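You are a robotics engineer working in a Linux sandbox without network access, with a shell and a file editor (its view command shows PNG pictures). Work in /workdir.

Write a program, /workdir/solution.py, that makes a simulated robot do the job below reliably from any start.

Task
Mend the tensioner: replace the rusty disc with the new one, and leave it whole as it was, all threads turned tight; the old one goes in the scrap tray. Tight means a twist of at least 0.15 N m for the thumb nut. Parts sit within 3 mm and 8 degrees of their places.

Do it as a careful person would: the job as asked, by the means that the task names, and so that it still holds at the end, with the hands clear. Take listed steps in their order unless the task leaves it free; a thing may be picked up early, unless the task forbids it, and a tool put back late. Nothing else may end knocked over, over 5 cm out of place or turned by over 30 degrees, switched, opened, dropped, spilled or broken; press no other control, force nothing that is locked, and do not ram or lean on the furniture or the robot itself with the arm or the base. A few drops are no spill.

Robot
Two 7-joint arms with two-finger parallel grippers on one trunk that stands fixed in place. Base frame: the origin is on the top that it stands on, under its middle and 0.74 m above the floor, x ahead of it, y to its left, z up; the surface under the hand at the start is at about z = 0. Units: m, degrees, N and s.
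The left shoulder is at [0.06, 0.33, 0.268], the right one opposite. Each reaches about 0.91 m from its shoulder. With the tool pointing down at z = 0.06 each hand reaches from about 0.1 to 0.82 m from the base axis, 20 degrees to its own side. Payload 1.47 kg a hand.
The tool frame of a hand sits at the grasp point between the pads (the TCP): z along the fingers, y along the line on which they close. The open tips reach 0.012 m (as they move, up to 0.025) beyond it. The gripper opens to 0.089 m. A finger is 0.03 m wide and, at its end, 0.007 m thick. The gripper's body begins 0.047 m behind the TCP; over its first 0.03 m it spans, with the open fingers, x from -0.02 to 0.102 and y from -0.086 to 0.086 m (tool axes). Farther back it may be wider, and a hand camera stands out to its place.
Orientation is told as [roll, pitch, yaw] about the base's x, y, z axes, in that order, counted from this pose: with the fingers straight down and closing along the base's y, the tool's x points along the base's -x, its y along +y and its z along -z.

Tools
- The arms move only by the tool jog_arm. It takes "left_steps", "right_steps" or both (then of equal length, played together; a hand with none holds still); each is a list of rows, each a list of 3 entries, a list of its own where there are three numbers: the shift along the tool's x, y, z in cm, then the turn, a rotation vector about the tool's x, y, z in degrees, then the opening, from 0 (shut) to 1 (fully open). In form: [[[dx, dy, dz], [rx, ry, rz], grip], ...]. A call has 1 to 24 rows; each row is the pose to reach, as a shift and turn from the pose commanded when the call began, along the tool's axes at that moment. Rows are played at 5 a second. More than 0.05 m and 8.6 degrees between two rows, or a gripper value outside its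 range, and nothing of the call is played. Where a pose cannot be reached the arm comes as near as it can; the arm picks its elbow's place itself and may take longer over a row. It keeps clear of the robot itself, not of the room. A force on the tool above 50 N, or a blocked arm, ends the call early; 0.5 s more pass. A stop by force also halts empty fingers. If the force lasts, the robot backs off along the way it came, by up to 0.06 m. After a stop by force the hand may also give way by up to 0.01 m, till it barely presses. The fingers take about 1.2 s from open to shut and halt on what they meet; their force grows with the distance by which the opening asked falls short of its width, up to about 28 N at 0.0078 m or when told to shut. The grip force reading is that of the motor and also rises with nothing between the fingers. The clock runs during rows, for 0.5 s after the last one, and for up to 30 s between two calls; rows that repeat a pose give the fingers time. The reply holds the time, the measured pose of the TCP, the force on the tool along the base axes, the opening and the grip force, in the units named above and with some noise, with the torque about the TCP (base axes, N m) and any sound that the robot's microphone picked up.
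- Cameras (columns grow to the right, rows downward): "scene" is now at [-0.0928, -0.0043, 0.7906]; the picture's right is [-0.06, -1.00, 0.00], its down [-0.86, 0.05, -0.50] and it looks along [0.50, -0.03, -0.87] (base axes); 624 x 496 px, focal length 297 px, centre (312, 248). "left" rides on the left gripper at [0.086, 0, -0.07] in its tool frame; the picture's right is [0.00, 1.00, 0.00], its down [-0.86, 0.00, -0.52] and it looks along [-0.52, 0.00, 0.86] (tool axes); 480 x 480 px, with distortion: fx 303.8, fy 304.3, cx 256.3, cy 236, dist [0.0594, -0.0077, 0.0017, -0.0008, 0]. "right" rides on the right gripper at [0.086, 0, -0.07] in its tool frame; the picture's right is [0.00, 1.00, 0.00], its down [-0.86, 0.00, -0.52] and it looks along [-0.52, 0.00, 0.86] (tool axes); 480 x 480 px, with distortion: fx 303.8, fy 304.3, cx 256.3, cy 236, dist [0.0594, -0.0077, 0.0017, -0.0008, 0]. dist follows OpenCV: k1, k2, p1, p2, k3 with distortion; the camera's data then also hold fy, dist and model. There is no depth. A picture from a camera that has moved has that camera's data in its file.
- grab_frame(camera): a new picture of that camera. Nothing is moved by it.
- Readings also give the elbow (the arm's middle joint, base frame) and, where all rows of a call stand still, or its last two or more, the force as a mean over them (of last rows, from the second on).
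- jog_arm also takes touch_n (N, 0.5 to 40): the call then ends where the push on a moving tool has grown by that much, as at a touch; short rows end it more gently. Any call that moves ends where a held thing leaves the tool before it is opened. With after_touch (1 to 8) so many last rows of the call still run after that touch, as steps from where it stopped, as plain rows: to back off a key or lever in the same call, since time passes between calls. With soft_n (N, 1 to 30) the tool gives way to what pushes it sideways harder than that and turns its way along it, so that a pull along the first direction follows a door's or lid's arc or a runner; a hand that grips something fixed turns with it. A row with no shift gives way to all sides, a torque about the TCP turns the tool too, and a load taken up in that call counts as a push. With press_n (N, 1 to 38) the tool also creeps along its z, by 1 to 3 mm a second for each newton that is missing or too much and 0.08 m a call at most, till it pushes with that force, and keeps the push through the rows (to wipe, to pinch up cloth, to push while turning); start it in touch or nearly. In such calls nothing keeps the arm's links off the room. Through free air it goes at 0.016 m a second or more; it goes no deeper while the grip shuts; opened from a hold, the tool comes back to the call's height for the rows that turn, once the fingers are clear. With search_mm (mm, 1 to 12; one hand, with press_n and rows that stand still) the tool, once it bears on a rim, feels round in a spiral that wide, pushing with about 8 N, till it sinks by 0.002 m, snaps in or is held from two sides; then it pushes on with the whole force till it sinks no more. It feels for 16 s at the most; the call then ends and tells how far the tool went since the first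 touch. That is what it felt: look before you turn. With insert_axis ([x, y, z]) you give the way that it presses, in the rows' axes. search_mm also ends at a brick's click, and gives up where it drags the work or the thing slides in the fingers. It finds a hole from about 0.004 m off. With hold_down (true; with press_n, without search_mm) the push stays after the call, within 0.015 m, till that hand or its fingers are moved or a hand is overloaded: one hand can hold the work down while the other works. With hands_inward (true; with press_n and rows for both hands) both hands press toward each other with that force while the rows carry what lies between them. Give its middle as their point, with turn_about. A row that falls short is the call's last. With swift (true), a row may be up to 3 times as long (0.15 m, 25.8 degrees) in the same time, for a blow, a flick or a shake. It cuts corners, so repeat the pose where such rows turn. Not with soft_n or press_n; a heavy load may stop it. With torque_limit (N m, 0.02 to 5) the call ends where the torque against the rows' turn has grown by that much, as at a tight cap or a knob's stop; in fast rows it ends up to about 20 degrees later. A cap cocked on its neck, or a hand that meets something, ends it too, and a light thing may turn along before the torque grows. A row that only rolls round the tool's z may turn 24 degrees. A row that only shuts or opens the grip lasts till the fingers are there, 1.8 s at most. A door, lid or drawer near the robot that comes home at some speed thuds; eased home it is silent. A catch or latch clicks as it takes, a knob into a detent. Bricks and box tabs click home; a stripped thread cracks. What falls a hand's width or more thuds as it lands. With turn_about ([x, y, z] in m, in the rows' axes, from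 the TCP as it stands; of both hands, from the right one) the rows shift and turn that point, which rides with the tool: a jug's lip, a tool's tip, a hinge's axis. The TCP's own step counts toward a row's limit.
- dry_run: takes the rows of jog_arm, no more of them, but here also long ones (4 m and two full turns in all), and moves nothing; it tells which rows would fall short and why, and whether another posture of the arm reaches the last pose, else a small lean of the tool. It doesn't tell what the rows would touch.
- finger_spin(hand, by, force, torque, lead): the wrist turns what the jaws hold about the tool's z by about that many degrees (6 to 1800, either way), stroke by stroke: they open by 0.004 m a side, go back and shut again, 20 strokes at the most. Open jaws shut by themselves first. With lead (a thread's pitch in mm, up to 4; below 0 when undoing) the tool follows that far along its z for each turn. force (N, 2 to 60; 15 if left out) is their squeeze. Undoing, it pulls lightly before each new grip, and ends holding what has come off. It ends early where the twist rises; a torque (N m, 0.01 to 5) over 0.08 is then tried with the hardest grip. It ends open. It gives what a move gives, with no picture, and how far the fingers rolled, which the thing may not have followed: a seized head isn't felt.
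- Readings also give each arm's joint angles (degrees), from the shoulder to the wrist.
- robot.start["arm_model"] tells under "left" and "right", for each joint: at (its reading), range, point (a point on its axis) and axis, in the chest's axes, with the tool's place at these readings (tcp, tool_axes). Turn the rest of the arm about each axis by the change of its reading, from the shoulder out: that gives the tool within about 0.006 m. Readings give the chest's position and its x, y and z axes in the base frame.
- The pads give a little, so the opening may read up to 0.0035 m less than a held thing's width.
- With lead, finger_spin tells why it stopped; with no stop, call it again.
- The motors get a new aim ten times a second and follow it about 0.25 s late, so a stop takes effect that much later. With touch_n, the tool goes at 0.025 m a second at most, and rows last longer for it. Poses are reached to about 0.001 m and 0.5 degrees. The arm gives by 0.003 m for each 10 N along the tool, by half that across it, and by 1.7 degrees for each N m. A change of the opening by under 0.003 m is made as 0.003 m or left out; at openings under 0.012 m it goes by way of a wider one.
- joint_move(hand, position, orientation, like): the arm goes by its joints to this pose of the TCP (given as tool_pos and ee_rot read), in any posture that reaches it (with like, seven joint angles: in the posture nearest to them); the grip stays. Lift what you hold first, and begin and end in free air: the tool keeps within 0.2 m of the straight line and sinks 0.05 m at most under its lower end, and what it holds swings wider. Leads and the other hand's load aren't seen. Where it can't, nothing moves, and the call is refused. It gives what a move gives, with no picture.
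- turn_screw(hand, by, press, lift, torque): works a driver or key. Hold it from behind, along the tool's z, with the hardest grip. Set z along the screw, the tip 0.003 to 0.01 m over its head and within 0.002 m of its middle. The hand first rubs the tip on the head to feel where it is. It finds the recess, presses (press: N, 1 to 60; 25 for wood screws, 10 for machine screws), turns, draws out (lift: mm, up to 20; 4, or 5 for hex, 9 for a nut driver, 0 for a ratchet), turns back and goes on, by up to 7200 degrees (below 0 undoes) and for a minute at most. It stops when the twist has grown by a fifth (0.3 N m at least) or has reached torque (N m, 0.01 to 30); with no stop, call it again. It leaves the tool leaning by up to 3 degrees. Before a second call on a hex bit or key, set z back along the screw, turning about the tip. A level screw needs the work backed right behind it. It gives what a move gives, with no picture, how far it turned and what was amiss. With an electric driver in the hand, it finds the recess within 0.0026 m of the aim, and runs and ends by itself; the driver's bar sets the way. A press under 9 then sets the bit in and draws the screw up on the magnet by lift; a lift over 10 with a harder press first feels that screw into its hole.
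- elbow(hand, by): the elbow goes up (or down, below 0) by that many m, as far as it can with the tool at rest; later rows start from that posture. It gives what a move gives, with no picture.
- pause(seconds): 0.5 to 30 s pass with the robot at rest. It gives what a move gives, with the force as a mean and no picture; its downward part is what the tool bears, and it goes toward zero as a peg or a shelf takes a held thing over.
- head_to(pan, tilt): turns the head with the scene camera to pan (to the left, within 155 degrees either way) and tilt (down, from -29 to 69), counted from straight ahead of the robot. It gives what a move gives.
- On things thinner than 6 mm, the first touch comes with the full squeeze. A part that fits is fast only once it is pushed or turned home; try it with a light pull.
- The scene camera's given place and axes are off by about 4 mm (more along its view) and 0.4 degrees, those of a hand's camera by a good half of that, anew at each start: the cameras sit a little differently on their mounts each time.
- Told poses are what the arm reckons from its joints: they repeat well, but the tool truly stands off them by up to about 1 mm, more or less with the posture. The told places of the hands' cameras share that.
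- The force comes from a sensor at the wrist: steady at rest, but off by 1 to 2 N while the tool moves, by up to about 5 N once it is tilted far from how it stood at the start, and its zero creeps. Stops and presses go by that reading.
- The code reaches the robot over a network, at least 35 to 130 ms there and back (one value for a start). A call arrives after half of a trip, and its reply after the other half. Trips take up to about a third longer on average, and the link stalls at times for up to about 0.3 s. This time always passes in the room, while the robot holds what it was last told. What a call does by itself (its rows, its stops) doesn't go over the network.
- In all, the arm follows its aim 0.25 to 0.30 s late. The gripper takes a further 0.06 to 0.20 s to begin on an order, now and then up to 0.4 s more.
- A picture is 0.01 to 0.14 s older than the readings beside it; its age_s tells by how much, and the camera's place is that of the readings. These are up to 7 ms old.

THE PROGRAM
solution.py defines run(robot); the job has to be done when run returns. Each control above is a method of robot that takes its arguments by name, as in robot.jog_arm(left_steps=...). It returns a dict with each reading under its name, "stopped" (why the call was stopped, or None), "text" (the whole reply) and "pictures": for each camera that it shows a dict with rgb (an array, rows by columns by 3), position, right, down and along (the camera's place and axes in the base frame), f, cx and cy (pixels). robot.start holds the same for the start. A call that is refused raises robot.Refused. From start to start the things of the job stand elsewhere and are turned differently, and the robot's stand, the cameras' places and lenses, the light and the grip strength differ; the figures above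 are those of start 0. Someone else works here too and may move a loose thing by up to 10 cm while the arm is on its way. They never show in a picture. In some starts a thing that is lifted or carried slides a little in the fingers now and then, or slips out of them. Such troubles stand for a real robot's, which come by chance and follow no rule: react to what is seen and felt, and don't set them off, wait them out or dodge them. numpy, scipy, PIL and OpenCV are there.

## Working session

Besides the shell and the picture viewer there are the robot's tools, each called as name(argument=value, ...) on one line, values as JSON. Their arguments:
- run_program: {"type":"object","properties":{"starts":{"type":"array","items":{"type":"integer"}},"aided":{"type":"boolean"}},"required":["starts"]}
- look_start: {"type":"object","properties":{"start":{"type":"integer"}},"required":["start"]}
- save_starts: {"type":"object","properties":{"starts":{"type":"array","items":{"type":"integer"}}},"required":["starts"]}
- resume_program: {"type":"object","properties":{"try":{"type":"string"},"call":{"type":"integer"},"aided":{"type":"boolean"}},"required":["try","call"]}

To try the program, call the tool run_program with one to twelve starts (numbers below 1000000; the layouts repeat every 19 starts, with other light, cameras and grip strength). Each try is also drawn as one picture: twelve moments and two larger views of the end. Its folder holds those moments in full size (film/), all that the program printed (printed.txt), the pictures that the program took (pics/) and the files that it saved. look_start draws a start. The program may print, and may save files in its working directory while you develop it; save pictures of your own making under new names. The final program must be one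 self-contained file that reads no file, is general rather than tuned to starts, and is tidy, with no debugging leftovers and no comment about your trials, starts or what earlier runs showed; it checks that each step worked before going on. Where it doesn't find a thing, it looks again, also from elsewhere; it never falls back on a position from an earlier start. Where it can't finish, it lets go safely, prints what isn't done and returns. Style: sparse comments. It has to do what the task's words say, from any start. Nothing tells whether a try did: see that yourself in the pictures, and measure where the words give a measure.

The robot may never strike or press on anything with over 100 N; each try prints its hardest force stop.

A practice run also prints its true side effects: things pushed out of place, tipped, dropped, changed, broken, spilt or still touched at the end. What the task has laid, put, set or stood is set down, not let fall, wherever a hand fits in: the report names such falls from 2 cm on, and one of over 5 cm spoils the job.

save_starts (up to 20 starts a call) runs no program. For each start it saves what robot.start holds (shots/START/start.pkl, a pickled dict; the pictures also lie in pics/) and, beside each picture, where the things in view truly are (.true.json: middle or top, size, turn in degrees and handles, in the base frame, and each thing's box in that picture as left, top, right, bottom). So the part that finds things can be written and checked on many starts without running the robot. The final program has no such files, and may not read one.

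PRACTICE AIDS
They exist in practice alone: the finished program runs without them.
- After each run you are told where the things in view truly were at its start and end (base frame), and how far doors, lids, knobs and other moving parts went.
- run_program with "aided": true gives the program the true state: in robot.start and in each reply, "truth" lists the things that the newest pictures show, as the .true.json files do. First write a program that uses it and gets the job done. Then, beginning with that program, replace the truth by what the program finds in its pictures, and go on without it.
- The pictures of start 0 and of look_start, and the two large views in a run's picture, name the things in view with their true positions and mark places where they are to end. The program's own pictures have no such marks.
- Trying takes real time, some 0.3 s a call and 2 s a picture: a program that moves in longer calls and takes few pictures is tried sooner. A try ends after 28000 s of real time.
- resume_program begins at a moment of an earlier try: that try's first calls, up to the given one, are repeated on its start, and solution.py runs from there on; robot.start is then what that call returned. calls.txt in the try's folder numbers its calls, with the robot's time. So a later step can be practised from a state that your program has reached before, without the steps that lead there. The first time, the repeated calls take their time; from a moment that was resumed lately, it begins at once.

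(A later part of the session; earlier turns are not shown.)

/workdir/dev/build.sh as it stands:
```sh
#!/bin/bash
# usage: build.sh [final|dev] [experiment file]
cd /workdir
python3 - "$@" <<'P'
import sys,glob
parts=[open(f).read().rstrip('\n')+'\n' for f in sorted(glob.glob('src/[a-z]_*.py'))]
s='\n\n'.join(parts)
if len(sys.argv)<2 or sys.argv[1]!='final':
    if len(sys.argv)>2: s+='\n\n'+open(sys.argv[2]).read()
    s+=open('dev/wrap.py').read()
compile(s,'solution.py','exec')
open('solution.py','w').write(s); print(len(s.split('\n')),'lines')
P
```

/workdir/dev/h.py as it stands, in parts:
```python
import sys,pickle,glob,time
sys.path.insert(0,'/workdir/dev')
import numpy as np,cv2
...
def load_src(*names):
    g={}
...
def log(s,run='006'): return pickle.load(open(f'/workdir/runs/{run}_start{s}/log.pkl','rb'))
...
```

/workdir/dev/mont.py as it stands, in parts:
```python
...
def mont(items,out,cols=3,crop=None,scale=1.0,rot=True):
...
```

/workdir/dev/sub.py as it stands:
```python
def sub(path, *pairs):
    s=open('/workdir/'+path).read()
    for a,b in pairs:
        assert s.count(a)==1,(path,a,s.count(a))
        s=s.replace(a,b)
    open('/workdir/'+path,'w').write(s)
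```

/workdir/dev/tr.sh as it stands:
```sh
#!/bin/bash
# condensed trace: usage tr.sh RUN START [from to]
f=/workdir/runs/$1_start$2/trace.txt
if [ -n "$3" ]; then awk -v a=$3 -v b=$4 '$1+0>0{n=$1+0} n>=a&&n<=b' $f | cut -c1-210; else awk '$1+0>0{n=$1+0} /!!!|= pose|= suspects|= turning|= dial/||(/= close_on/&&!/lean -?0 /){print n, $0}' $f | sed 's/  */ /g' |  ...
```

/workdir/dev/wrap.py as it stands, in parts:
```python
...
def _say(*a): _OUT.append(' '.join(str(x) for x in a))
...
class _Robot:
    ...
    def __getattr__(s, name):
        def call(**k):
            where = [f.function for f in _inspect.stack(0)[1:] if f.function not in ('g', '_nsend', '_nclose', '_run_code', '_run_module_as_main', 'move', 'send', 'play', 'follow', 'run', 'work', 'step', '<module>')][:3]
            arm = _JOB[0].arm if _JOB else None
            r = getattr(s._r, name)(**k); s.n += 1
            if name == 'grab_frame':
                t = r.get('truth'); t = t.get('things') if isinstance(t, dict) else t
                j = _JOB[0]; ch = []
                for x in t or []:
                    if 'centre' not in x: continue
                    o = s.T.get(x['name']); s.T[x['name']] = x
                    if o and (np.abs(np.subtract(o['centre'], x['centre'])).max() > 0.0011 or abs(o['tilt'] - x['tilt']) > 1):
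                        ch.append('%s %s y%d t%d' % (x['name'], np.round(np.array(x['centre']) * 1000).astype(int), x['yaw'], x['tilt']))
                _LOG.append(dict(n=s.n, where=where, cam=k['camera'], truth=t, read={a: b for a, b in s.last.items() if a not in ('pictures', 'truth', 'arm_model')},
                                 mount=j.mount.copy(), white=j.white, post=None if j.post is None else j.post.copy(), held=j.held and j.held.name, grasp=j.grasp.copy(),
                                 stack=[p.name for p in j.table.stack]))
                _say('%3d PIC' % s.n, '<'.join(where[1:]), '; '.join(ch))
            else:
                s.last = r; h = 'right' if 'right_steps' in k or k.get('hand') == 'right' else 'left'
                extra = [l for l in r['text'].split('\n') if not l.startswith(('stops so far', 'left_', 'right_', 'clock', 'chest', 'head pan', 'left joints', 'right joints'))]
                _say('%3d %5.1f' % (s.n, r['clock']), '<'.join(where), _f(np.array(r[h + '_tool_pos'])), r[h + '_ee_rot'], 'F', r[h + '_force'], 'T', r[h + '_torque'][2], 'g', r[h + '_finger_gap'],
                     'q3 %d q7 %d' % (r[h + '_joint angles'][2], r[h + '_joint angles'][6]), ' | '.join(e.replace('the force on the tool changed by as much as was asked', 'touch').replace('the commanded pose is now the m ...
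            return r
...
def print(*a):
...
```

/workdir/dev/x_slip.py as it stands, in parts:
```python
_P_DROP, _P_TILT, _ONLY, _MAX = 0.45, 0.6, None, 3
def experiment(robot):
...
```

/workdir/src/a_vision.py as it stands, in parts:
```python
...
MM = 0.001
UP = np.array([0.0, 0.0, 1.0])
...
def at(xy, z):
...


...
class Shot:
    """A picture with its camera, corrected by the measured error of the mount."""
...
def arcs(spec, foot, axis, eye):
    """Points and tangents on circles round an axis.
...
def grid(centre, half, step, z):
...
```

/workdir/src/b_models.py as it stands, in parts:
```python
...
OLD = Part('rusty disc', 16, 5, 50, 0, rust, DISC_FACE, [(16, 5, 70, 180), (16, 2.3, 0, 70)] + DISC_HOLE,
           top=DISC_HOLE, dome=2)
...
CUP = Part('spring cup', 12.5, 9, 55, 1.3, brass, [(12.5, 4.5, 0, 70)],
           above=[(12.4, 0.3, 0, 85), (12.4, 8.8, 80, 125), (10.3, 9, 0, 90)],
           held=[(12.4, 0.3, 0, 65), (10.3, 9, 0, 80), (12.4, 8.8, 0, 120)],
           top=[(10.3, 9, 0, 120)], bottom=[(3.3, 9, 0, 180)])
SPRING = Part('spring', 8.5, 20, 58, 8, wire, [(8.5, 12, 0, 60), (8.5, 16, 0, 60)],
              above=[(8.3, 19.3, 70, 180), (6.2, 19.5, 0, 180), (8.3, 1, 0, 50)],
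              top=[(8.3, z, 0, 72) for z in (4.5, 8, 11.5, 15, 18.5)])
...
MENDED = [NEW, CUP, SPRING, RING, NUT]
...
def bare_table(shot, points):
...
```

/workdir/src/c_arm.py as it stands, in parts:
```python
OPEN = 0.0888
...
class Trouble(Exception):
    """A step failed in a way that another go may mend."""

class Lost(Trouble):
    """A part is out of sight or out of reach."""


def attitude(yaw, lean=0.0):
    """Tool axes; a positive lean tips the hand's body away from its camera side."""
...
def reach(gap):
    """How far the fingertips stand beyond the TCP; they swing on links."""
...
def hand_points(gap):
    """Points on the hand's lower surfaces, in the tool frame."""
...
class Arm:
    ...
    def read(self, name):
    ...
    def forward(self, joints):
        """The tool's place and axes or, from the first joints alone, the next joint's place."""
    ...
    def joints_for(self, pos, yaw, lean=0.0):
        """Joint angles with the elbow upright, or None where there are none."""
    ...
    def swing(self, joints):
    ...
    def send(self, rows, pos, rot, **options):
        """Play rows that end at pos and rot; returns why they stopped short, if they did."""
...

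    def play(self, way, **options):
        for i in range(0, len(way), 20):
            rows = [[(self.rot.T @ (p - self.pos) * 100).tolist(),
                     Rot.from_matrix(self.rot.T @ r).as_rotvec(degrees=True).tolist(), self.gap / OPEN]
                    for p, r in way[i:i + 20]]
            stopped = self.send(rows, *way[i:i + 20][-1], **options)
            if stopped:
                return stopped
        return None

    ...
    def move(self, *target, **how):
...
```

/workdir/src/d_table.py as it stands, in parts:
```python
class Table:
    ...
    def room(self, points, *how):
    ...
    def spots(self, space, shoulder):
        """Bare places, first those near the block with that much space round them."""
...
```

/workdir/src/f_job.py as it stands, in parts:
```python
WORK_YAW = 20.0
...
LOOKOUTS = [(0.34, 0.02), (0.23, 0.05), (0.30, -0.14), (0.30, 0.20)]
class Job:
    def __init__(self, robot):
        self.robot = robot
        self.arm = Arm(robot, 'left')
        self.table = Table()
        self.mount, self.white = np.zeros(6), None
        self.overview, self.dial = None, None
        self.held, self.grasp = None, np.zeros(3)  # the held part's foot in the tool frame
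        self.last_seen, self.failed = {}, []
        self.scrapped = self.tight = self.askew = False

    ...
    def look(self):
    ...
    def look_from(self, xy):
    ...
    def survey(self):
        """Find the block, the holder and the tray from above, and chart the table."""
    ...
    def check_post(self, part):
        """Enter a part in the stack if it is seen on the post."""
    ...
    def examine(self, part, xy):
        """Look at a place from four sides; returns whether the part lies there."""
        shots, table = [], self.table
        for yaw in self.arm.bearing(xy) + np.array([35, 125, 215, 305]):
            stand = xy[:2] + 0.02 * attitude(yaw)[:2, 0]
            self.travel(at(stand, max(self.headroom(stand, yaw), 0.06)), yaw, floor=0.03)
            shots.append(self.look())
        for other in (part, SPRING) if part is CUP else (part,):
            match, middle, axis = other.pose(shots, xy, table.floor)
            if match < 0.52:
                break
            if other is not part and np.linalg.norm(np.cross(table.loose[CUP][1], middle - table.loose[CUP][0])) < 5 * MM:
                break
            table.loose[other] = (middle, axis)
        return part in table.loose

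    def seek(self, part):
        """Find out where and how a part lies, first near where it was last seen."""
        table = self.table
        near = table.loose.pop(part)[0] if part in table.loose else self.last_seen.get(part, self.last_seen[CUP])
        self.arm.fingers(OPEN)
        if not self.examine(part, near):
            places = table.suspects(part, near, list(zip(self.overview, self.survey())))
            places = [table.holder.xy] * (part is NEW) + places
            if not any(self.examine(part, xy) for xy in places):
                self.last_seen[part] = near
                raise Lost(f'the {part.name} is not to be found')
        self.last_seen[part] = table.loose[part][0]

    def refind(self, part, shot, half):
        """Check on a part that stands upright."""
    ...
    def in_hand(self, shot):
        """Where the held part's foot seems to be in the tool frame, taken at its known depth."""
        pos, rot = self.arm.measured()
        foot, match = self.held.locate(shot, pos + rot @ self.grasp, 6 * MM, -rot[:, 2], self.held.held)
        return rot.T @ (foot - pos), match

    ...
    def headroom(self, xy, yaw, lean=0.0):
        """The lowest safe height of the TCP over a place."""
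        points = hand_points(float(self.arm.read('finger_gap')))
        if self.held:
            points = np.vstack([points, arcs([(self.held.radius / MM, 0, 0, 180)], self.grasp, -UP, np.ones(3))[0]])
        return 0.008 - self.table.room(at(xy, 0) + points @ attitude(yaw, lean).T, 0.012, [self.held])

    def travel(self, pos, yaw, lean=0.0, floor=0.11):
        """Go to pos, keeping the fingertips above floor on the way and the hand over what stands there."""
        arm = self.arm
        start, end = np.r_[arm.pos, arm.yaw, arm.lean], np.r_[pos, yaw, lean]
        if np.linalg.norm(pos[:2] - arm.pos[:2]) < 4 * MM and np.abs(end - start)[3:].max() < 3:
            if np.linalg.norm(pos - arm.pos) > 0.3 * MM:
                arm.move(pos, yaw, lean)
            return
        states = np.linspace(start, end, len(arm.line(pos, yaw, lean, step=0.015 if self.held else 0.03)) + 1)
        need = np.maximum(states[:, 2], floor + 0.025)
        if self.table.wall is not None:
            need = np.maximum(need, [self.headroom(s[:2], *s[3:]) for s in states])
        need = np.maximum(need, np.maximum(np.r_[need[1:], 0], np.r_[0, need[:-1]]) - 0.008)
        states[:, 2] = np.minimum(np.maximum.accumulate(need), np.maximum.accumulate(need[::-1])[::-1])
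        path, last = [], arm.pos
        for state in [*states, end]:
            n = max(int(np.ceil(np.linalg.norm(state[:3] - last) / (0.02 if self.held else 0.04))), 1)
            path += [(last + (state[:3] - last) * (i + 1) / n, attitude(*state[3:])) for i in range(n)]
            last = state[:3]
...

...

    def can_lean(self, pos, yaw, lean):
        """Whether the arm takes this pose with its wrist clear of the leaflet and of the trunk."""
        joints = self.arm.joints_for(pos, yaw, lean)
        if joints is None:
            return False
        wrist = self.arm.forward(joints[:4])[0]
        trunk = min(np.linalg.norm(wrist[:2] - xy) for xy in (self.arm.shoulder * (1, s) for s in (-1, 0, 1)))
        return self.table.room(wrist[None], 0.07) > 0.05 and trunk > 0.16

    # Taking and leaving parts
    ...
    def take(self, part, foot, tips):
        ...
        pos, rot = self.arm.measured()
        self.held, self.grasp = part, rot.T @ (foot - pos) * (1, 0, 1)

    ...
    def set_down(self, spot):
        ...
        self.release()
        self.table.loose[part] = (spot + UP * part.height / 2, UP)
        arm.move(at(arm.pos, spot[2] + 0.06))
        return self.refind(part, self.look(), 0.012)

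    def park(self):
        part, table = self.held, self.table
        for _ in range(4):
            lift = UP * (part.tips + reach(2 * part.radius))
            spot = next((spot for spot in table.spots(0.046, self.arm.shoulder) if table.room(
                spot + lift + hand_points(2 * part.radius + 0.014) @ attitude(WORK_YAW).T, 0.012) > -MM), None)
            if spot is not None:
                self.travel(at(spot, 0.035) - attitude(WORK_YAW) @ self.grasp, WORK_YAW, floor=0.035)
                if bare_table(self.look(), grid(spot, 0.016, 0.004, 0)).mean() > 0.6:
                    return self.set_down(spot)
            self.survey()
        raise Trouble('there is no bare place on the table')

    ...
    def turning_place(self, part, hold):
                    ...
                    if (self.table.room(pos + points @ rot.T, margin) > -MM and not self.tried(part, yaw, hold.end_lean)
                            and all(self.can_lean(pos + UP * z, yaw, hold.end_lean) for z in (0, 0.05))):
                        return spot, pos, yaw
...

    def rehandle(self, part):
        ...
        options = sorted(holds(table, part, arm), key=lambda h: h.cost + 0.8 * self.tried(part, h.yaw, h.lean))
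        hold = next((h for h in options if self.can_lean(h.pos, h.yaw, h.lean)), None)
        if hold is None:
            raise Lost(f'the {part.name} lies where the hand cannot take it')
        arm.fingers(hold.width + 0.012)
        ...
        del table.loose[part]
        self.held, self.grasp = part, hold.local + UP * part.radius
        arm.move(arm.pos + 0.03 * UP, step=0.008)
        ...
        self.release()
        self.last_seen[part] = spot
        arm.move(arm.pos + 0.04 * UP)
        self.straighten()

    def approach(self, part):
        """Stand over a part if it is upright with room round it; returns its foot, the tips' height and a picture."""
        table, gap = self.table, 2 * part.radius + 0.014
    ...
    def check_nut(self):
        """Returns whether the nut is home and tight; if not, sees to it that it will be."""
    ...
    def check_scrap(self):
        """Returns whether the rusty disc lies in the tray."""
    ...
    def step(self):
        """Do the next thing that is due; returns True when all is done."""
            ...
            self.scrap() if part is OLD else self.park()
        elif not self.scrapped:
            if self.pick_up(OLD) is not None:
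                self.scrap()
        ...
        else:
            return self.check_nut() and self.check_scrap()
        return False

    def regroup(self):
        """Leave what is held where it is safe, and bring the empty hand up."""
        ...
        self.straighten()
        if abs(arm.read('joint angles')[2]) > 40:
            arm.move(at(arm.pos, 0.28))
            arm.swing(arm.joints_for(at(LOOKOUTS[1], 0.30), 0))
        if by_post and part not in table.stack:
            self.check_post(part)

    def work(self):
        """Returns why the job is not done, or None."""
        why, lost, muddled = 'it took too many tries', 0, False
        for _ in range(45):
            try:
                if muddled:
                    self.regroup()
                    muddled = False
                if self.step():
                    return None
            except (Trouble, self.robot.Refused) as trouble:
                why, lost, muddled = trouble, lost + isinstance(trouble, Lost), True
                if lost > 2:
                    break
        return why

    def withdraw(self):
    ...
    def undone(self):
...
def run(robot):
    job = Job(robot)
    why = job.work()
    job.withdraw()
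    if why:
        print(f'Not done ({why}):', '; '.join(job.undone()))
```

run_program(starts=[0,1,2], aided=true)

```text
start 0: the program ran to its end; ended at 1357 s after 852 calls; force stops 0; side effects: none; picture: runs/016_start0/film.png
truly, at the start (base frame, m): tensioner block middle [0.32, 0.036, 0.048], turned -100.0 degrees; new disc middle [0.422, -0.098, 0.019], turned -79.0 degrees; spring cup middle [0.32, 0.036, 0.059], turned -100.0 degrees; tension spring middle [0.32, 0.036, 0.068], turned -100.0 degrees; number ring middle [0.32, 0.036, 0.082], turned -100.0 degrees; thumb nut middle [0.32, 0.036, 0.093], turned -100.0 degrees; rusty disc middle [0.32, 0.036, 0.053], turned -100.0 degrees; scrap tray top [0.298, -0.133, 0.004], turned -90.0 degrees; parts board middle [0.358, 0.157, 0.013], turned 0.0 degrees; short frame clamp middle [0.438, 0.312, 0.007], turned -102.0 degrees; long frame clamp middle [0.298, 0.312, 0.007], turned -2.0 degrees; tensioner leaflet middle [0.586, -0.079, 0.133], turned -90.0 degrees; spare disc holder middle [0.422, -0.098, 0.013], turned -79.0 degrees; scrap tray middle [0.298, -0.133, 0.009], turned -90.0 degrees; patchwork strip middle [0.453, 0.487, 0.027], turned -90.0 degrees; border frame middle [0.313, 0.487, 0.018], turned -90.0 degrees
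truly, at the end (base frame, m): tensioner block middle [0.32, 0.036, 0.048], turned -100.0 degrees; new disc middle [0.321, 0.035, 0.053], turned -80.0 degrees; spring cup middle [0.321, 0.035, 0.06], turned 95.0 degrees; tension spring middle [0.318, 0.033, 0.074], turned 155.0 degrees; number ring middle [0.32, 0.036, 0.089], turned -104.0 degrees; thumb nut middle [0.154, 0.198, 0.011], turned -114.0 degrees; rusty disc middle [0.298, -0.134, 0.007], turned -121.0 degrees; scrap tray top [0.298, -0.133, 0.004], turned -90.0 degrees; parts board middle [0.358, 0.157, 0.013], turned 0.0 degrees; spare disc holder middle [0.423, -0.099, 0.013], turned -79.0 degrees; scrap tray middle [0.298, -0.133, 0.009], turned -90.0 degrees; tensioner leaflet middle [0.586, -0.079, 0.133], turned -90.0 degrees; long frame clamp middle [0.298, 0.312, 0.007], turned -2.0 degrees; short frame clamp middle [0.438, 0.312, 0.007], turned -102.0 degrees
[70] DROP thumb nut tilted [-33.8   3.9 145. ]
[73] T: Trouble the part slipped from the fingers
[138] DROP spring cup tilted [ 22.8  -9.3 145. ]
[141] T: Trouble the part slipped from the fingers
[196] T: Trouble the arm fell short
[301] DROP number ring tilted [-29.    5.3 145. ]
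[304] T: Trouble the part slipped from the fingers
[346] T: Trouble the arm fell short
[852] Not done (the arm fell short): the thumb nut is not fitted; the thumb nut has not been tightened
END 1357.1 False tight False scrapped True

start 1: the program ran to its end; ended at 3896 s after 1481 calls; force stops 0; side effects: tn worn was dropped, not set down; picture: runs/016_start1/film.png
truly, at the start (base frame, m): tensioner block middle [0.179, 0.044, 0.048], turned -75.0 degrees; new disc middle [0.316, 0.081, 0.019], turned -63.0 degrees; number ring middle [0.179, 0.044, 0.082], turned -75.0 degrees; thumb nut middle [0.179, 0.044, 0.093], turned -75.0 degrees; scrap tray top [0.298, -0.033, 0.004], turned -90.0 degrees; tensioner leaflet middle [0.599, 0.138, 0.133], turned -86.0 degrees; parts board middle [0.358, 0.257, 0.013], turned 0.0 degrees; short frame clamp middle [0.438, 0.412, 0.007], turned -102.0 degrees; scrap tray middle [0.298, -0.033, 0.009], turned -90.0 degrees; long frame clamp middle [0.298, 0.412, 0.007], turned -2.0 degrees; spare disc holder middle [0.316, 0.081, 0.013], turned -63.0 degrees; patchwork strip middle [0.453, 0.587, 0.027], turned -90.0 degrees; border frame middle [0.313, 0.587, 0.018], turned -90.0 degrees
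truly, at the end (base frame, m): tensioner block middle [0.179, 0.044, 0.048], turned -75.0 degrees; new disc middle [0.316, 0.081, 0.019], turned -63.0 degrees; spring cup middle [0.207, -0.064, 0.005], turned -75.0 degrees; tension spring middle [0.207, -0.064, 0.013], turned -75.0 degrees; number ring middle [0.117, 0.188, 0.005], turned -77.0 degrees; thumb nut middle [0.051, 0.092, 0.006], turned -47.0 degrees; rusty disc middle [0.186, -0.44, 0.003], turned -101.0 degrees; scrap tray top [0.298, -0.033, 0.004], turned -90.0 degrees; spare disc holder middle [0.316, 0.081, 0.013], turned -63.0 degrees; scrap tray middle [0.298, -0.033, 0.009], turned -90.0 degrees; tensioner leaflet middle [0.599, 0.138, 0.133], turned -86.0 degrees; parts board middle [0.358, 0.257, 0.013], turned 0.0 degrees
[70] DROP thumb nut tilted [  5.   80.4 145. ]
[73] T: Trouble the part slipped from the fingers
[112] DROP rusty disc tilted [ 23.1 -16.2 145. ]
[115] T: Trouble the part slipped from the fingers
[193] T: Lost the rusty disc is not to be found
[226] T: Trouble the arm fell short
[259] T: Trouble the arm fell short
[292] T: Trouble the arm fell short
[325] T: Trouble the arm fell short
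[358] T: Trouble the arm fell short
[391] T: Trouble the arm fell short
[424] T: Trouble the arm fell short
[457] T: Trouble the arm fell short
[490] T: Trouble the arm fell short
[523] T: Trouble the arm fell short
[556] T: Trouble the arm fell short
[589] T: Trouble the arm fell short
[622] T: Trouble the arm fell short
[655] T: Trouble the arm fell short
[688] T: Trouble the arm fell short
[721] T: Trouble the arm fell short
[754] T: Trouble the arm fell short
[787] T: Trouble the arm fell short
[820] T: Trouble the arm fell short
[853] T: Trouble the arm fell short
[886] T: Trouble the arm fell short
[919] T: Trouble the arm fell short
[952] T: Trouble the arm fell short
[985] T: Trouble the arm fell short
[1018] T: Trouble the arm fell short
[1051] T: Trouble the arm fell short
[1084] T: Trouble the arm fell short
[1117] T: Trouble the arm fell short
[1150] T: Trouble the arm fell short
[1183] T: Trouble the arm fell short
[1216] T: Trouble the arm fell short
[1249] T: Trouble the arm fell short
[1282] T: Trouble the arm fell short
[1315] T: Trouble the arm fell short
[1348] T: Trouble the arm fell short
[1381] T: Trouble the arm fell short
[1414] T: Trouble the arm fell short
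[1447] T: Trouble the arm fell short
[1480] T: Trouble the arm fell short
[1481] Not done (the arm fell short): the rusty disc is not in the scrap tray; the new disc is not fitted; the spring cup is not fitted; the spring is not fitted; the number ring is not fitted; the thumb nut is not fitted; the thumb nut has not been tightened
END 3896.4 False tight False scrapped False

start 2: the program ran to its end; ended at 631 s after 321 calls; force stops 0; side effects: none; picture: runs/016_start2/film.png
truly, at the start (base frame, m): tensioner block middle [0.396, 0.058, 0.048], turned -61.0 degrees; new disc middle [0.447, -0.103, 0.019], turned -93.0 degrees; spring cup middle [0.395, 0.058, 0.059], turned -61.0 degrees; number ring middle [0.395, 0.058, 0.082], turned -61.0 degrees; thumb nut middle [0.396, 0.058, 0.093], turned -61.0 degrees; rusty disc middle [0.395, 0.058, 0.053], turned -61.0 degrees; scrap tray top [0.298, -0.083, 0.004], turned -90.0 degrees; parts board middle [0.358, 0.207, 0.013], turned 0.0 degrees; spare disc holder middle [0.447, -0.103, 0.013], turned -93.0 degrees; short frame clamp middle [0.438, 0.362, 0.007], turned -102.0 degrees; scrap tray middle [0.298, -0.083, 0.009], turned -90.0 degrees; tensioner leaflet middle [0.618, 0.008, 0.133], turned -87.0 degrees; long frame clamp middle [0.298, 0.362, 0.007], turned -2.0 degrees; patchwork strip middle [0.453, 0.537, 0.027], turned -90.0 degrees; border frame middle [0.313, 0.537, 0.018], turned -90.0 degrees
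truly, at the end (base frame, m): tensioner block middle [0.396, 0.058, 0.048], turned -61.0 degrees; new disc middle [0.396, 0.058, 0.052], turned -93.0 degrees; number ring middle [0.396, 0.058, 0.082], turned -62.0 degrees; thumb nut middle [0.396, 0.058, 0.093], turned -161.0 degrees; rusty disc middle [0.298, -0.082, 0.007], turned -81.0 degrees; scrap tray top [0.298, -0.083, 0.004], turned -90.0 degrees; scrap tray middle [0.298, -0.083, 0.009], turned -90.0 degrees; spare disc holder middle [0.447, -0.103, 0.013], turned -93.0 degrees; tensioner leaflet middle [0.618, 0.008, 0.133], turned -87.0 degrees; parts board middle [0.358, 0.207, 0.013], turned 0.0 degrees
[155] DROP number ring  [-50.6   8.9 105.8]
[158] T: Trouble the part slipped from the fingers
END 630.9 True tight True scrapped True
```

```bash
cd /workdir && dev/tr.sh 016 0; echo; dev/tr.sh 016 1 | head -24; echo; dev/tr.sh 016 2; grep -h "PIC" runs/016_start0/trace.txt | grep -E " t[0-9]" | sed 's/PIC [a-z_<]* //' | cut -c1-200 | head -40
```

```text
70 !!! DROP thumb nut tilted [-33.8 3.9 145. ]
73 !!! T: Trouble the part slipped from the fingers
138 !!! DROP spring cup tilted [ 22.8 -9.3 145. ]
141 !!! T: Trouble the part slipped from the fingers
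186 = pose (spring cup) (0.7093, [349.7 20.5 30.5], [-0. 0. -1.])
186 = pose (spring) (0.4086, [315.4 37.1 47. ], [0. 0. 1.])
189 = close_on spring cup [362.5 20.5 51.6] yaw 180 lean -22 w 25
194 = turning_place (spring cup) ([178. -18. 0.], [164.4 -33.5 26.2], 228.7)
196 !!! T: Trouble the arm fell short
230 = pose (spring) (0.1876, [301.4 50.9 45.5], [0.3 0.9 0. ])
240 = suspects (spring) ([278. -28.], [368. 18.], [344. 10.], [240. 28.], [158. 194.], [352. 38.])
248 = pose (spring) (0.7649, [272.4 -31.6 8.5], [438.4 898.8 0. ])
251 = close_on spring [266.2 -44.3 28.9] yaw 244 lean 43 w 17
255 = turning_place (spring) ([198. -30. 0.], [194.9 -49.6 28.4], 80.96)
272 = pose (spring) (0.755, [197. -31. 10.], [0. 0. 1.])
292 = dial_turn () -9
301 !!! DROP number ring tilted [-29. 5.3 145. ]
304 !!! T: Trouble the part slipped from the fingers
316 = pose (number ring) (-0.04542, [257.1 19.5 17.9], [ 0.9 0. -0.4])
325 = suspects (number ring) ([240. 22.], [218. 34.], [160. 190.], [366. 16.], [220. 6.], [352. 40.])
333 = pose (number ring) (0.8251, [235.9 23.7 4.2], [-0. -0. -1.])
338 = close_on number ring [234.8 24.6 29.3] yaw -40 lean -22 w 35
342 = turning_place (number ring) ([176. -28. 0.], [159.2 -46.6 23.6], 227.9)
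346 !!! T: Trouble the arm fell short
359 = dial_turn () 9
389 = dial_turn () -5
419 = dial_turn () 3
449 = dial_turn () 1
479 = dial_turn () -17
508 = dial_turn () 24
538 = dial_turn () -19
567 = dial_turn () -15
597 = dial_turn () 0
626 = dial_turn () -10
656 = dial_turn () -9
686 = dial_turn () 17
716 = dial_turn () -24
746 = dial_turn () -2
776 = dial_turn () -5
806 = dial_turn () -4
836 = dial_turn () -12
852 !!! Not done (the arm fell short): the thumb nut is not fitted; the thumb nut has not been tightened

70 !!! DROP thumb nut tilted [ 5. 80.4 145. ]
73 !!! T: Trouble the part slipped from the fingers
112 !!! DROP rusty disc tilted [ 23.1 -16.2 145. ]
115 !!! T: Trouble the part slipped from the fingers
127 = pose (rusty disc) (-0.3511, [185.3 40.1 27.9], [0. 0. 1.])
136 = suspects (rusty disc) ([206. 24.], [214. 48.], [222. -76.], [206. -44.], [204. 132.], [178. 136.])
144 = pose (rusty disc) (-0.339, [184.6 37.7 27. ], [0. 0. 1.])
154 = pose (rusty disc) (-0.3669, [192.7 31.8 46.8], [-559.3 -829. 0. ])
164 = pose (rusty disc) (0.2618, [207.5 -62.9 1.7], [0. 0. 1.])
174 = pose (rusty disc) (0.3168, [207.1 -65.1 3.1], [0. 0. 1.])
183 = pose (rusty disc) (-0.4091, [182.3 112.5 18.8], [ 113.1 -697.7 707.4])
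193 = pose (rusty disc) (-0.3336, [165.6 115. 24.9], [-246.4 693.5 -677. ])
193 !!! T: Lost the rusty disc is not to be found
206 = pose (rusty disc) (-0.3492, [185.1 38.2 28.2], [ 0. -0. 1.])
215 = suspects (rusty disc) ([208. 26.], [128. 186.], [218. -82.], [204. -40.], [206. 52.], [316. 24.])
223 = pose (rusty disc) (-0.3157, [188.5 43.5 41.1], [1. 0.3 0. ])
226 !!! T: Trouble the arm fell short
239 = pose (rusty disc) (-0.3532, [186.3 37.4 27.6], [0. 0. 1.])
248 = suspects (rusty disc) ([208. 24.], [128. 186.], [208. 50.], [186. 12.], [220. -78.], [192. 82.])
256 = pose (rusty disc) (-0.3336, [191.3 37.3 52.9], [466.7 884.4 0. ])
259 !!! T: Trouble the arm fell short
272 = pose (rusty disc) (-0.3461, [185.3 39.1 27.3], [-0. 0. 1.])
281 = suspects (rusty disc) ([208. 24.], [126. 186.], [208. 50.], [186. 12.], [220. -78.], [192. 82.])
289 = pose (rusty disc) (-0.3178, [188.5 43.6 41.7], [1. 0.3 0. ])

149 = dial_turn () 0
155 !!! DROP number ring [-50.6 8.9 105.8]
158 !!! T: Trouble the part slipped from the fingers
169 = pose (number ring) (-0.09533, [325.9 54.8 17.7], [ 0.9 -0.4 -0. ])
179 = suspects (number ring) ([306. 54.], [284. 42.], [288. 72.], [318. 32.], [314. 2.], [442. -80.])
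187 = pose (number ring) (0.7295, [303.6 54.6 4.4], [-0. -0. -1.])
191 = close_on number ring [303. 53.6 28.6] yaw 60 lean -22 w 35
195 = turning_place (number ring) ([208. 62. 0.], [207.5 37.9 23.6], 268.9)
214 = pose (number ring) (0.8046, [207.4 59.8 18. ], [0.1 1. 0. ])
218 = close_on number ring [208.6 73.1 31.2] yaw 84 lean 33 w 35
222 = turning_place (number ring) ([228. 106. 0.], [233.3 110. 28.8], 216.9)
240 = pose (number ring) (0.7698, [228.5 106.6 4.4], [0. 0. 1.])
244 = dial_turn () -22
 79 thumb nut [154 198  11] y-114 t90
 84 number ring [230  46  40] y-100 t0
 87 number ring [340  20 278] y-120 t0
 89 number ring [231  50 279] y-120 t0
 91 number ring [ 300 -139  279] y-120 t0
 94 number ring [300 200 279] y-120 t0
 97 number ring [233  52  40] y-100 t0
100 number ring [340  20 279] y-120 t0
102 number ring [231  50 278] y-120 t0
104 number ring [ 300 -140  279] y-120 t0
107 number ring [300 200 279] y-120 t0
110 number ring [233  52  39] y-100 t0
113 number ring [340  20 279] y-120 t0
115 number ring [230  50 279] y-120 t0
117 number ring [ 300 -140  279] y-120 t0
120 number ring [300 200 279] y-120 t0
123 number ring [234  52  40] y-91 t0
128 number ring [234  52   5] y-91 t0
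147 spring cup [350  21  31] y-103 t180; tension spring [273 -30   9] y-25 t90
152 rusty disc [ 296 -132  113] y-101 t0
158 rusty disc [ 298 -134    7] y-121 t0
171 new disc [321  36 117] y-79 t0
177 new disc [321  36  53] y-80 t0
200 spring cup [223 -12  46] y98 t158
205 spring cup [223 -12   5] y95 t180
215 spring cup [321  37 113] y95 t180
221 spring cup [321  36  60] y95 t180
266 tension spring [197 -31  10] y155 t0
283 tension spring [323  37 114] y155 t0
289 tension spring [319  35  74] y155 t0
350 number ring [417  -4  52] y-48 t158
356 number ring [418  -3   5] y-41 t180
366 number ring [321  36 113] y-41 t180
374 number ring [321  36  89] y-32 t180
381 number ring [416  -4  40] y-33 t180
393 number ring [416  -4   5] y-32 t180
396 number ring [321  36 114] y-32 t180
404 number ring [321  36  89] y-30 t180
411 number ring [416  -4  39] y-30 t180
416 number ring [416  -4   5] y-30 t180
```

```bash
cd /workdir && cat > dev/pic.py <<'E'
from h import *
# usage: pic.py RUN START n1 n2 ... [crop half]
g=load_src('a_vision','b_models'); globals().update(g)
def shots_of(run,s):
    L=log(s,run); files=sorted(glob.glob(f'/workdir/runs/{run}_start{s}/pics/*_left.png'))
    files=files[len(files)-len(L):]; out={}
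    import json
    for e,f in zip(L,files):
        out[e['n']]=(e,f)
    def get(n):
        e,f=out[n]; p=json.load(open(f[:-4]+'.json')); p['rgb']=cv2.imread(f)[:,:,::-1].copy()
        return Shot(p,e['mount'],e['white'] if e['white'] is not None else 1.0,e['read']['left_finger_gap']),e
    return get,sorted(out)
if __name__=='__main__':
    get,ns=shots_of(sys.argv[1],sys.argv[2])
    items=[]
    for n in sys.argv[3:]:
        n=min(ns,key=lambda k:abs(k-int(n))); sh,e=get(n); items.append((str(n),sh.pic['rgb']))
    mont(items,'/workdir/v/a.png',cols=min(4,len(items)),scale=0.8,rot=False)
E
cd dev; ls ../runs/016_start0/pics | head -4; cat $(ls ../runs/016_start0/pics/*.json | sed -n 5p) | tr -d ' \n' | cut -c1-400; python3 pic.py 016 0 84 123 147 186; ./tr.sh 016 0 194 196; ./tr.sh 016 1 224 226
```

```text
000_left.json
000_left.png
000_right.json
000_right.png
{"position":[0.1436,0.0503,0.3703],"right":[-0.0021,1.0,-0.0008],"down":[0.8552,0.0021,0.5183],"along":[0.5183,0.0004,-0.8552],"f":303.8,"cx":256.3,"cy":236.0,"fy":304.3,"dist":[0.0594,-0.0077,0.0017,-0.0008,0],"model":"radial","age_s":0.02}
194 357.5 nfollow<travel<straighten [362.4  20.9  87.8] [-0.2, -0.2, -179.9] F [0.2, 0.2, -0.1] T 0.0 g 0.0244 q3 10 q7 47  e[-0.1  0.4 -0.1]
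      = turning_place (spring cup) ([178. -18.   0.], [164.4 -33.5  26.2], 228.7)
195 362.4 nfollow<travel<lean_over [164.4 -33.4  66.1] [0.0, 0.1, -131.5] F [0.2, 0.1, 0.0] T 0.0 g 0.0244 q3 26 q7 122  e[ 0.   0.1 -0.1]
196 364.6 nfollow<travel<lean_over [164.6 -33.5  65.8] [0.3, 38.6, -131.0] F [0.0, 0.4, 0.0] T -0.04 g 0.0244 q3 26 q7 160 left hand out of reach, approached as far as the arm can: row 8 (row 8: the arm would m
!!! T: Trouble the arm fell short
224 524.6 nfollow<travel<examine [165.2 117.6  89. ] [0.1, 0.2, 108.8] F [0.0, -0.6, 0.3] T -0.02 g 0.0889 q3 -43 q7 19  e[-0.3 -0.1  0.3]
225 528.6 nfollow<travel<examine [120.4 180.   66.5] [0.2, 0.3, -5.5] F [-0.2, -0.8, -0.3] T -0.02 g 0.0889 q3 -77 q7 -69 left hand out of reach, approached as far as the arm can: row 17 (row 17: joint 2, 4 at 
226 529.6 nfollow<travel<examine [120.5 180.1  66.4] [0.3, 0.3, -5.4] F [-0.2, -0.6, -0.3] T -0.02 g 0.0889 q3 -77 q7 -69  e[  9.9 -15.8   6.4]
!!! T: Trouble the arm fell short
```

View /workdir/v/a.png

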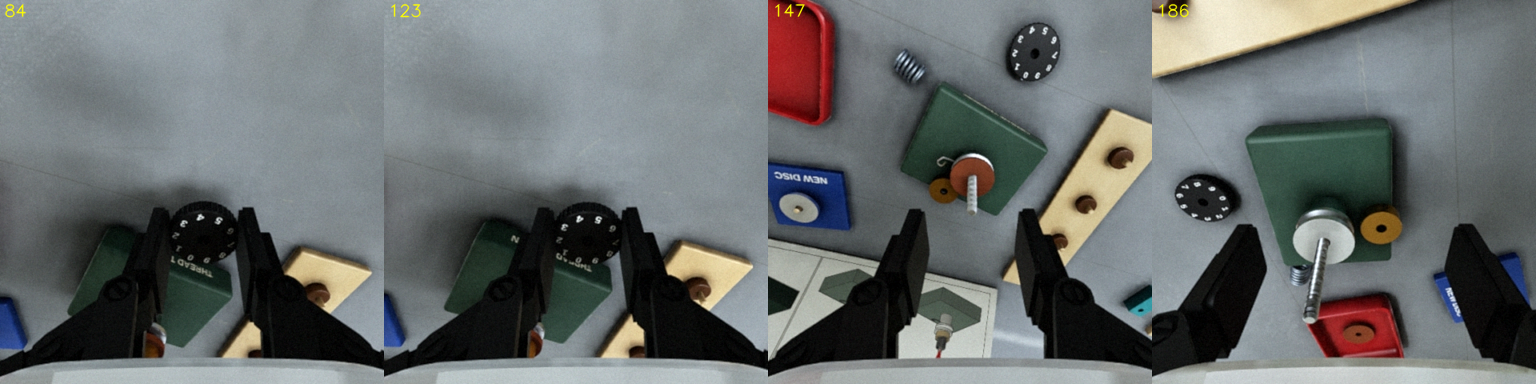

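```bash
cd /workdir && python3 - <<'E'
import sys; sys.path.insert(0,'/workdir/dev')
from sub import sub
sub('src/c_arm.py',
("""    def play(self, way, **options):
        for i in range(0, len(way), 20):
            rows = [[(self.rot.T @ (p - self.pos) * 100).tolist(),
                     Rot.from_matrix(self.rot.T @ r).as_rotvec(degrees=True).tolist(), self.gap / OPEN]
                    for p, r in way[i:i + 20]]
            stopped = self.send(rows, *way[i:i + 20][-1], **options)
""","""    def rows(self, way):
        return [[(self.rot.T @ (p - self.pos) * 100).tolist(),
                 Rot.from_matrix(self.rot.T @ r).as_rotvec(degrees=True).tolist(), self.gap / OPEN] for p, r in way]

    def reaches(self, pos, yaw, lean):
        \"\"\"Whether a dry run gets there, coming upright from above.\"\"\"
        stops = [np.r_[self.pos, self.yaw, self.lean], np.r_[self.pos[:2], 0.16, self.yaw, 0],
                 np.r_[pos[:2], 0.16, yaw, 0], np.r_[pos + 0.04 * UP, yaw, lean], np.r_[pos, yaw, lean]]
        way = [(s[:3], attitude(*s[3:])) for a, b in zip(stops, stops[1:]) for s in np.linspace(a, b, 5)[1:]]
        return 'would fall short' not in self.robot.dry_run(**{f'{self.side}_steps': self.rows(way)})['text']

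    def play(self, way, **options):
        for i in range(0, len(way), 20):
            stopped = self.send(self.rows(way[i:i + 20]), *way[i:i + 20][-1], **options)
"""))
sub('src/f_job.py',
("""            self.travel(at(stand, max(self.headroom(stand, yaw), 0.06)), yaw, floor=0.03)
            shots.append(self.look())
        for other in (part, SPRING) if part is CUP else (part,):
""","""            for z in np.maximum((0.06, 0.12, 0.2), self.headroom(stand, yaw)):
                if self.can_stand(at(stand, z), yaw):
                    self.travel(at(stand, z), yaw, floor=0.03)
                    shots.append(self.look())
                    break
        for other in () if len(shots) < 2 else (part, SPRING) if part is CUP else (part,):
"""),
("""                self.last_seen[part] = near
                raise Lost""","""                self.last_seen[part] = near
                self.lost.append(part)
                raise Trouble"""),
("""            raise Lost(f'the {part.name} lies""","""            self.lost.append(part)
            raise Trouble(f'the {part.name} lies"""),
("self.last_seen, self.failed = {}, []","self.last_seen, self.failed, self.lost = {}, [], []"),
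("self.scrapped = self.tight = self.askew = False","self.scrapped = self.tight = self.askew = self.upright = False"),
("""arcs([(self.held.radius / MM, 0, 0, 180)], self.grasp, -UP, np.ones(3))[0]])""","""self.grasp,
                                arcs([(self.held.radius / MM, 0, 0, 180)], self.grasp, -UP, np.ones(3))[0]])"""),
("""        need = np.maximum(states[:, 2], floor + 0.025)
""","""        # A part is carried no higher than it has to be.
        need = np.maximum(0 * states[:, 2] + states[:, 2].min() if self.held else states[:, 2], floor + 0.025)
        need[[0, -1]] = np.maximum(need[[0, -1]], states[[0, -1], 2])
"""),
("""        need = np.maximum(need, np.maximum(np.r_[need[1:], 0], np.r_[0, need[:-1]]) - 0.008)
        states[:, 2] = np.minimum(np.maximum.accumulate(need), np.maximum.accumulate(need[::-1])[::-1])
        path, last = [], arm.pos
        for state in [*states, end]:
""","""        need = np.maximum(need, np.maximum(np.r_[need[1:], 0], np.r_[0, need[:-1]]) - 0.006)
        states[:, 2] = np.minimum(np.maximum.accumulate(need), np.maximum.accumulate(need[::-1])[::-1])
        path, last = [], arm.pos
        for state in [*states, end]:
"""),
("""    def can_lean(self, pos, yaw, lean):
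        \"\"\"Whether the arm takes this pose with its wrist clear of the leaflet and of the trunk.\"\"\"
        joints = self.arm.joints_for(pos, yaw, lean)
        if joints is None:
            return False
        wrist = self.arm.forward(joints[:4])[0]
        trunk = min(np.linalg.norm(wrist[:2] - xy) for xy in (self.arm.shoulder * (1, s) for s in (-1, 0, 1)))
        return self.table.room(wrist[None], 0.07) > 0.05 and trunk > 0.16
""","""    def can_stand(self, pos, yaw, lean=0.0):
        \"\"\"Whether the arm takes this pose with the elbow up and the wrist clear of the leaflet.\"\"\"
        joints = self.arm.joints_for(pos, yaw, lean)
        return (joints is not None and self.table.room(self.arm.forward(joints[:4])[0][None], 0.07) > 0.05
                and self.arm.reaches(pos, yaw, lean))
"""),
("and all(self.can_lean(pos + UP * z, yaw, hold.end_lean) for z in (0, 0.05))):","and spot[0] > 0.2 and self.can_stand(pos, yaw, hold.end_lean)):"),
("for h in options if self.can_lean(","for h in options[:150] if self.can_stand("),
("self.held, self.grasp = part, rot.T @ (foot - pos) * (1, 0, 1)","self.held, self.grasp, self.upright = part, rot.T @ (foot - pos) * (1, 0, 1), True"),
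("self.held, self.grasp = part, hold.local + UP * part.radius","self.held, self.grasp, self.upright = part, hold.local + UP * part.radius, False"),
("""        self.table.loose[part] = (spot + UP * part.height / 2, UP)
        arm.move(at(arm.pos, spot[2] + 0.06))
        return self.refind(part, self.look(), 0.012)
""","""        self.last_seen[part] = spot
        arm.move(at(arm.pos, spot[2] + 0.06))
        if self.upright:
            self.table.loose[part] = (spot + UP * part.height / 2, UP)
        return self.upright and self.refind(part, self.look(), 0.012)
"""),
("""        part, table = self.held, self.table
        for _ in range(4):
            lift = UP * (part.tips + reach(2 * part.radius))
            spot = next((spot for spot in table.spots(0.046, self.arm.shoulder) if table.room(
                spot + lift + hand_points(2 * part.radius + 0.014) @ attitude(WORK_YAW).T, 0.012) > -MM), None)
            if spot is not None:
                self.travel(at(spot, 0.035) - attitude(WORK_YAW) @ self.grasp, WORK_YAW, floor=0.035)
                if bare_table(self.look(), grid(spot, 0.016, 0.004, 0)).mean() > 0.6:
                    return self.set_down(spot)
            self.survey()
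""","""        part, table, taken = self.held, self.table, []
        hand = hand_points(2 * part.radius + 0.014) @ attitude(WORK_YAW).T + UP * (part.tips + reach(2 * part.radius))
        for spot in table.spots(0.046, self.arm.shoulder):
            if table.room(spot + hand, 0.012) > -MM and all(np.linalg.norm(spot - other) > 0.04 for other in taken):
                self.travel(at(spot, 0.05) - attitude(WORK_YAW) @ self.grasp, WORK_YAW, floor=0.035)
                if bare_table(self.look(), grid(spot, 0.016, 0.004, 0)).mean() > 0.6:
                    return self.set_down(spot)
                taken.append(spot)
"""),
("""        elif not self.scrapped:
            if self.pick_up""","""        elif not self.scrapped and self.lost.count(OLD) < 2:
            if self.pick_up"""),
("return self.check_nut() and self.check_scrap()","return self.check_nut() and (not self.scrapped or self.check_scrap())"),
("""        if abs(arm.read('joint angles')[2]) > 40:
            arm.move(at(arm.pos, 0.28))
            arm.swing(arm.joints_for(at(LOOKOUTS[1], 0.30), 0))
        if by_post and part not in table.stack:
            self.check_post(part)
""","""        if by_post and part not in table.stack:
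            self.check_post(part)
        if part and part not in table.stack and part not in table.loose:
            self.seek(part)

    def raise_elbow(self):
        if abs(self.arm.read('joint angles')[2]) > 40:
            self.look_from(LOOKOUTS[0])
            self.arm.swing(self.arm.joints_for(self.arm.pos, self.arm.yaw))
"""),
("""        \"\"\"Returns why the job is not done, or None.\"\"\"
        why, lost, muddled = 'it took too many tries', 0, False
        for _ in range(45):
            try:
                if muddled:
                    self.regroup()
                    muddled = False
                if self.step():
                    return None
            except (Trouble, self.robot.Refused) as trouble:
                why, lost, muddled = trouble, lost + isinstance(trouble, Lost), True
                if lost > 2:
                    break
        return why
""","""        troubles, muddled = [], False
        for _ in range(40):
            try:
                if muddled:
                    self.regroup()
                muddled = False
                self.raise_elbow()
                if self.step():
                    break
            except (Trouble, self.robot.Refused) as trouble:
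                troubles, muddled = troubles + [str(trouble)], True
                if len(troubles) > 12 or any(self.lost.count(part) > 2 for part in MENDED):
                    break
        return troubles
"""),
("""    why = job.work()
    job.withdraw()
    if why:
        print(f'Not done ({why}):', '; '.join(job.undone()))
""","""    troubles = job.work()
    job.withdraw()
    if job.undone():
        print('Not done:', '; '.join(job.undone()) + '.', *[f'Last trouble: {why}.' for why in troubles[-1:]])
"""))
sub('src/c_arm.py',("""class Lost(Trouble):
    \"\"\"A part is out of sight or out of reach.\"\"\"


""",""))
sub('dev/wrap.py',("            if name == 'grab_frame':","            if name == 'dry_run':\n                _say('%3d dry' % s.n, 'SHORT' if 'would fall short' in r['text'] else 'ok', r['text'][:150].replace('\\n', ' '))\n            elif name == 'grab_frame':"),
("r = getattr(s._r, name)(**k); s.n += 1","r = getattr(s._r, name)(**k); s.n += 1\n            if s.n > 750: raise SystemExit('too long')"))
sub('dev/x_slip.py',("0.45, 0.6, None, 3","0.7, 0.0, None, 3"))
E
dev/build.sh dev dev/x_slip.py
```

```text
1506 lines
```

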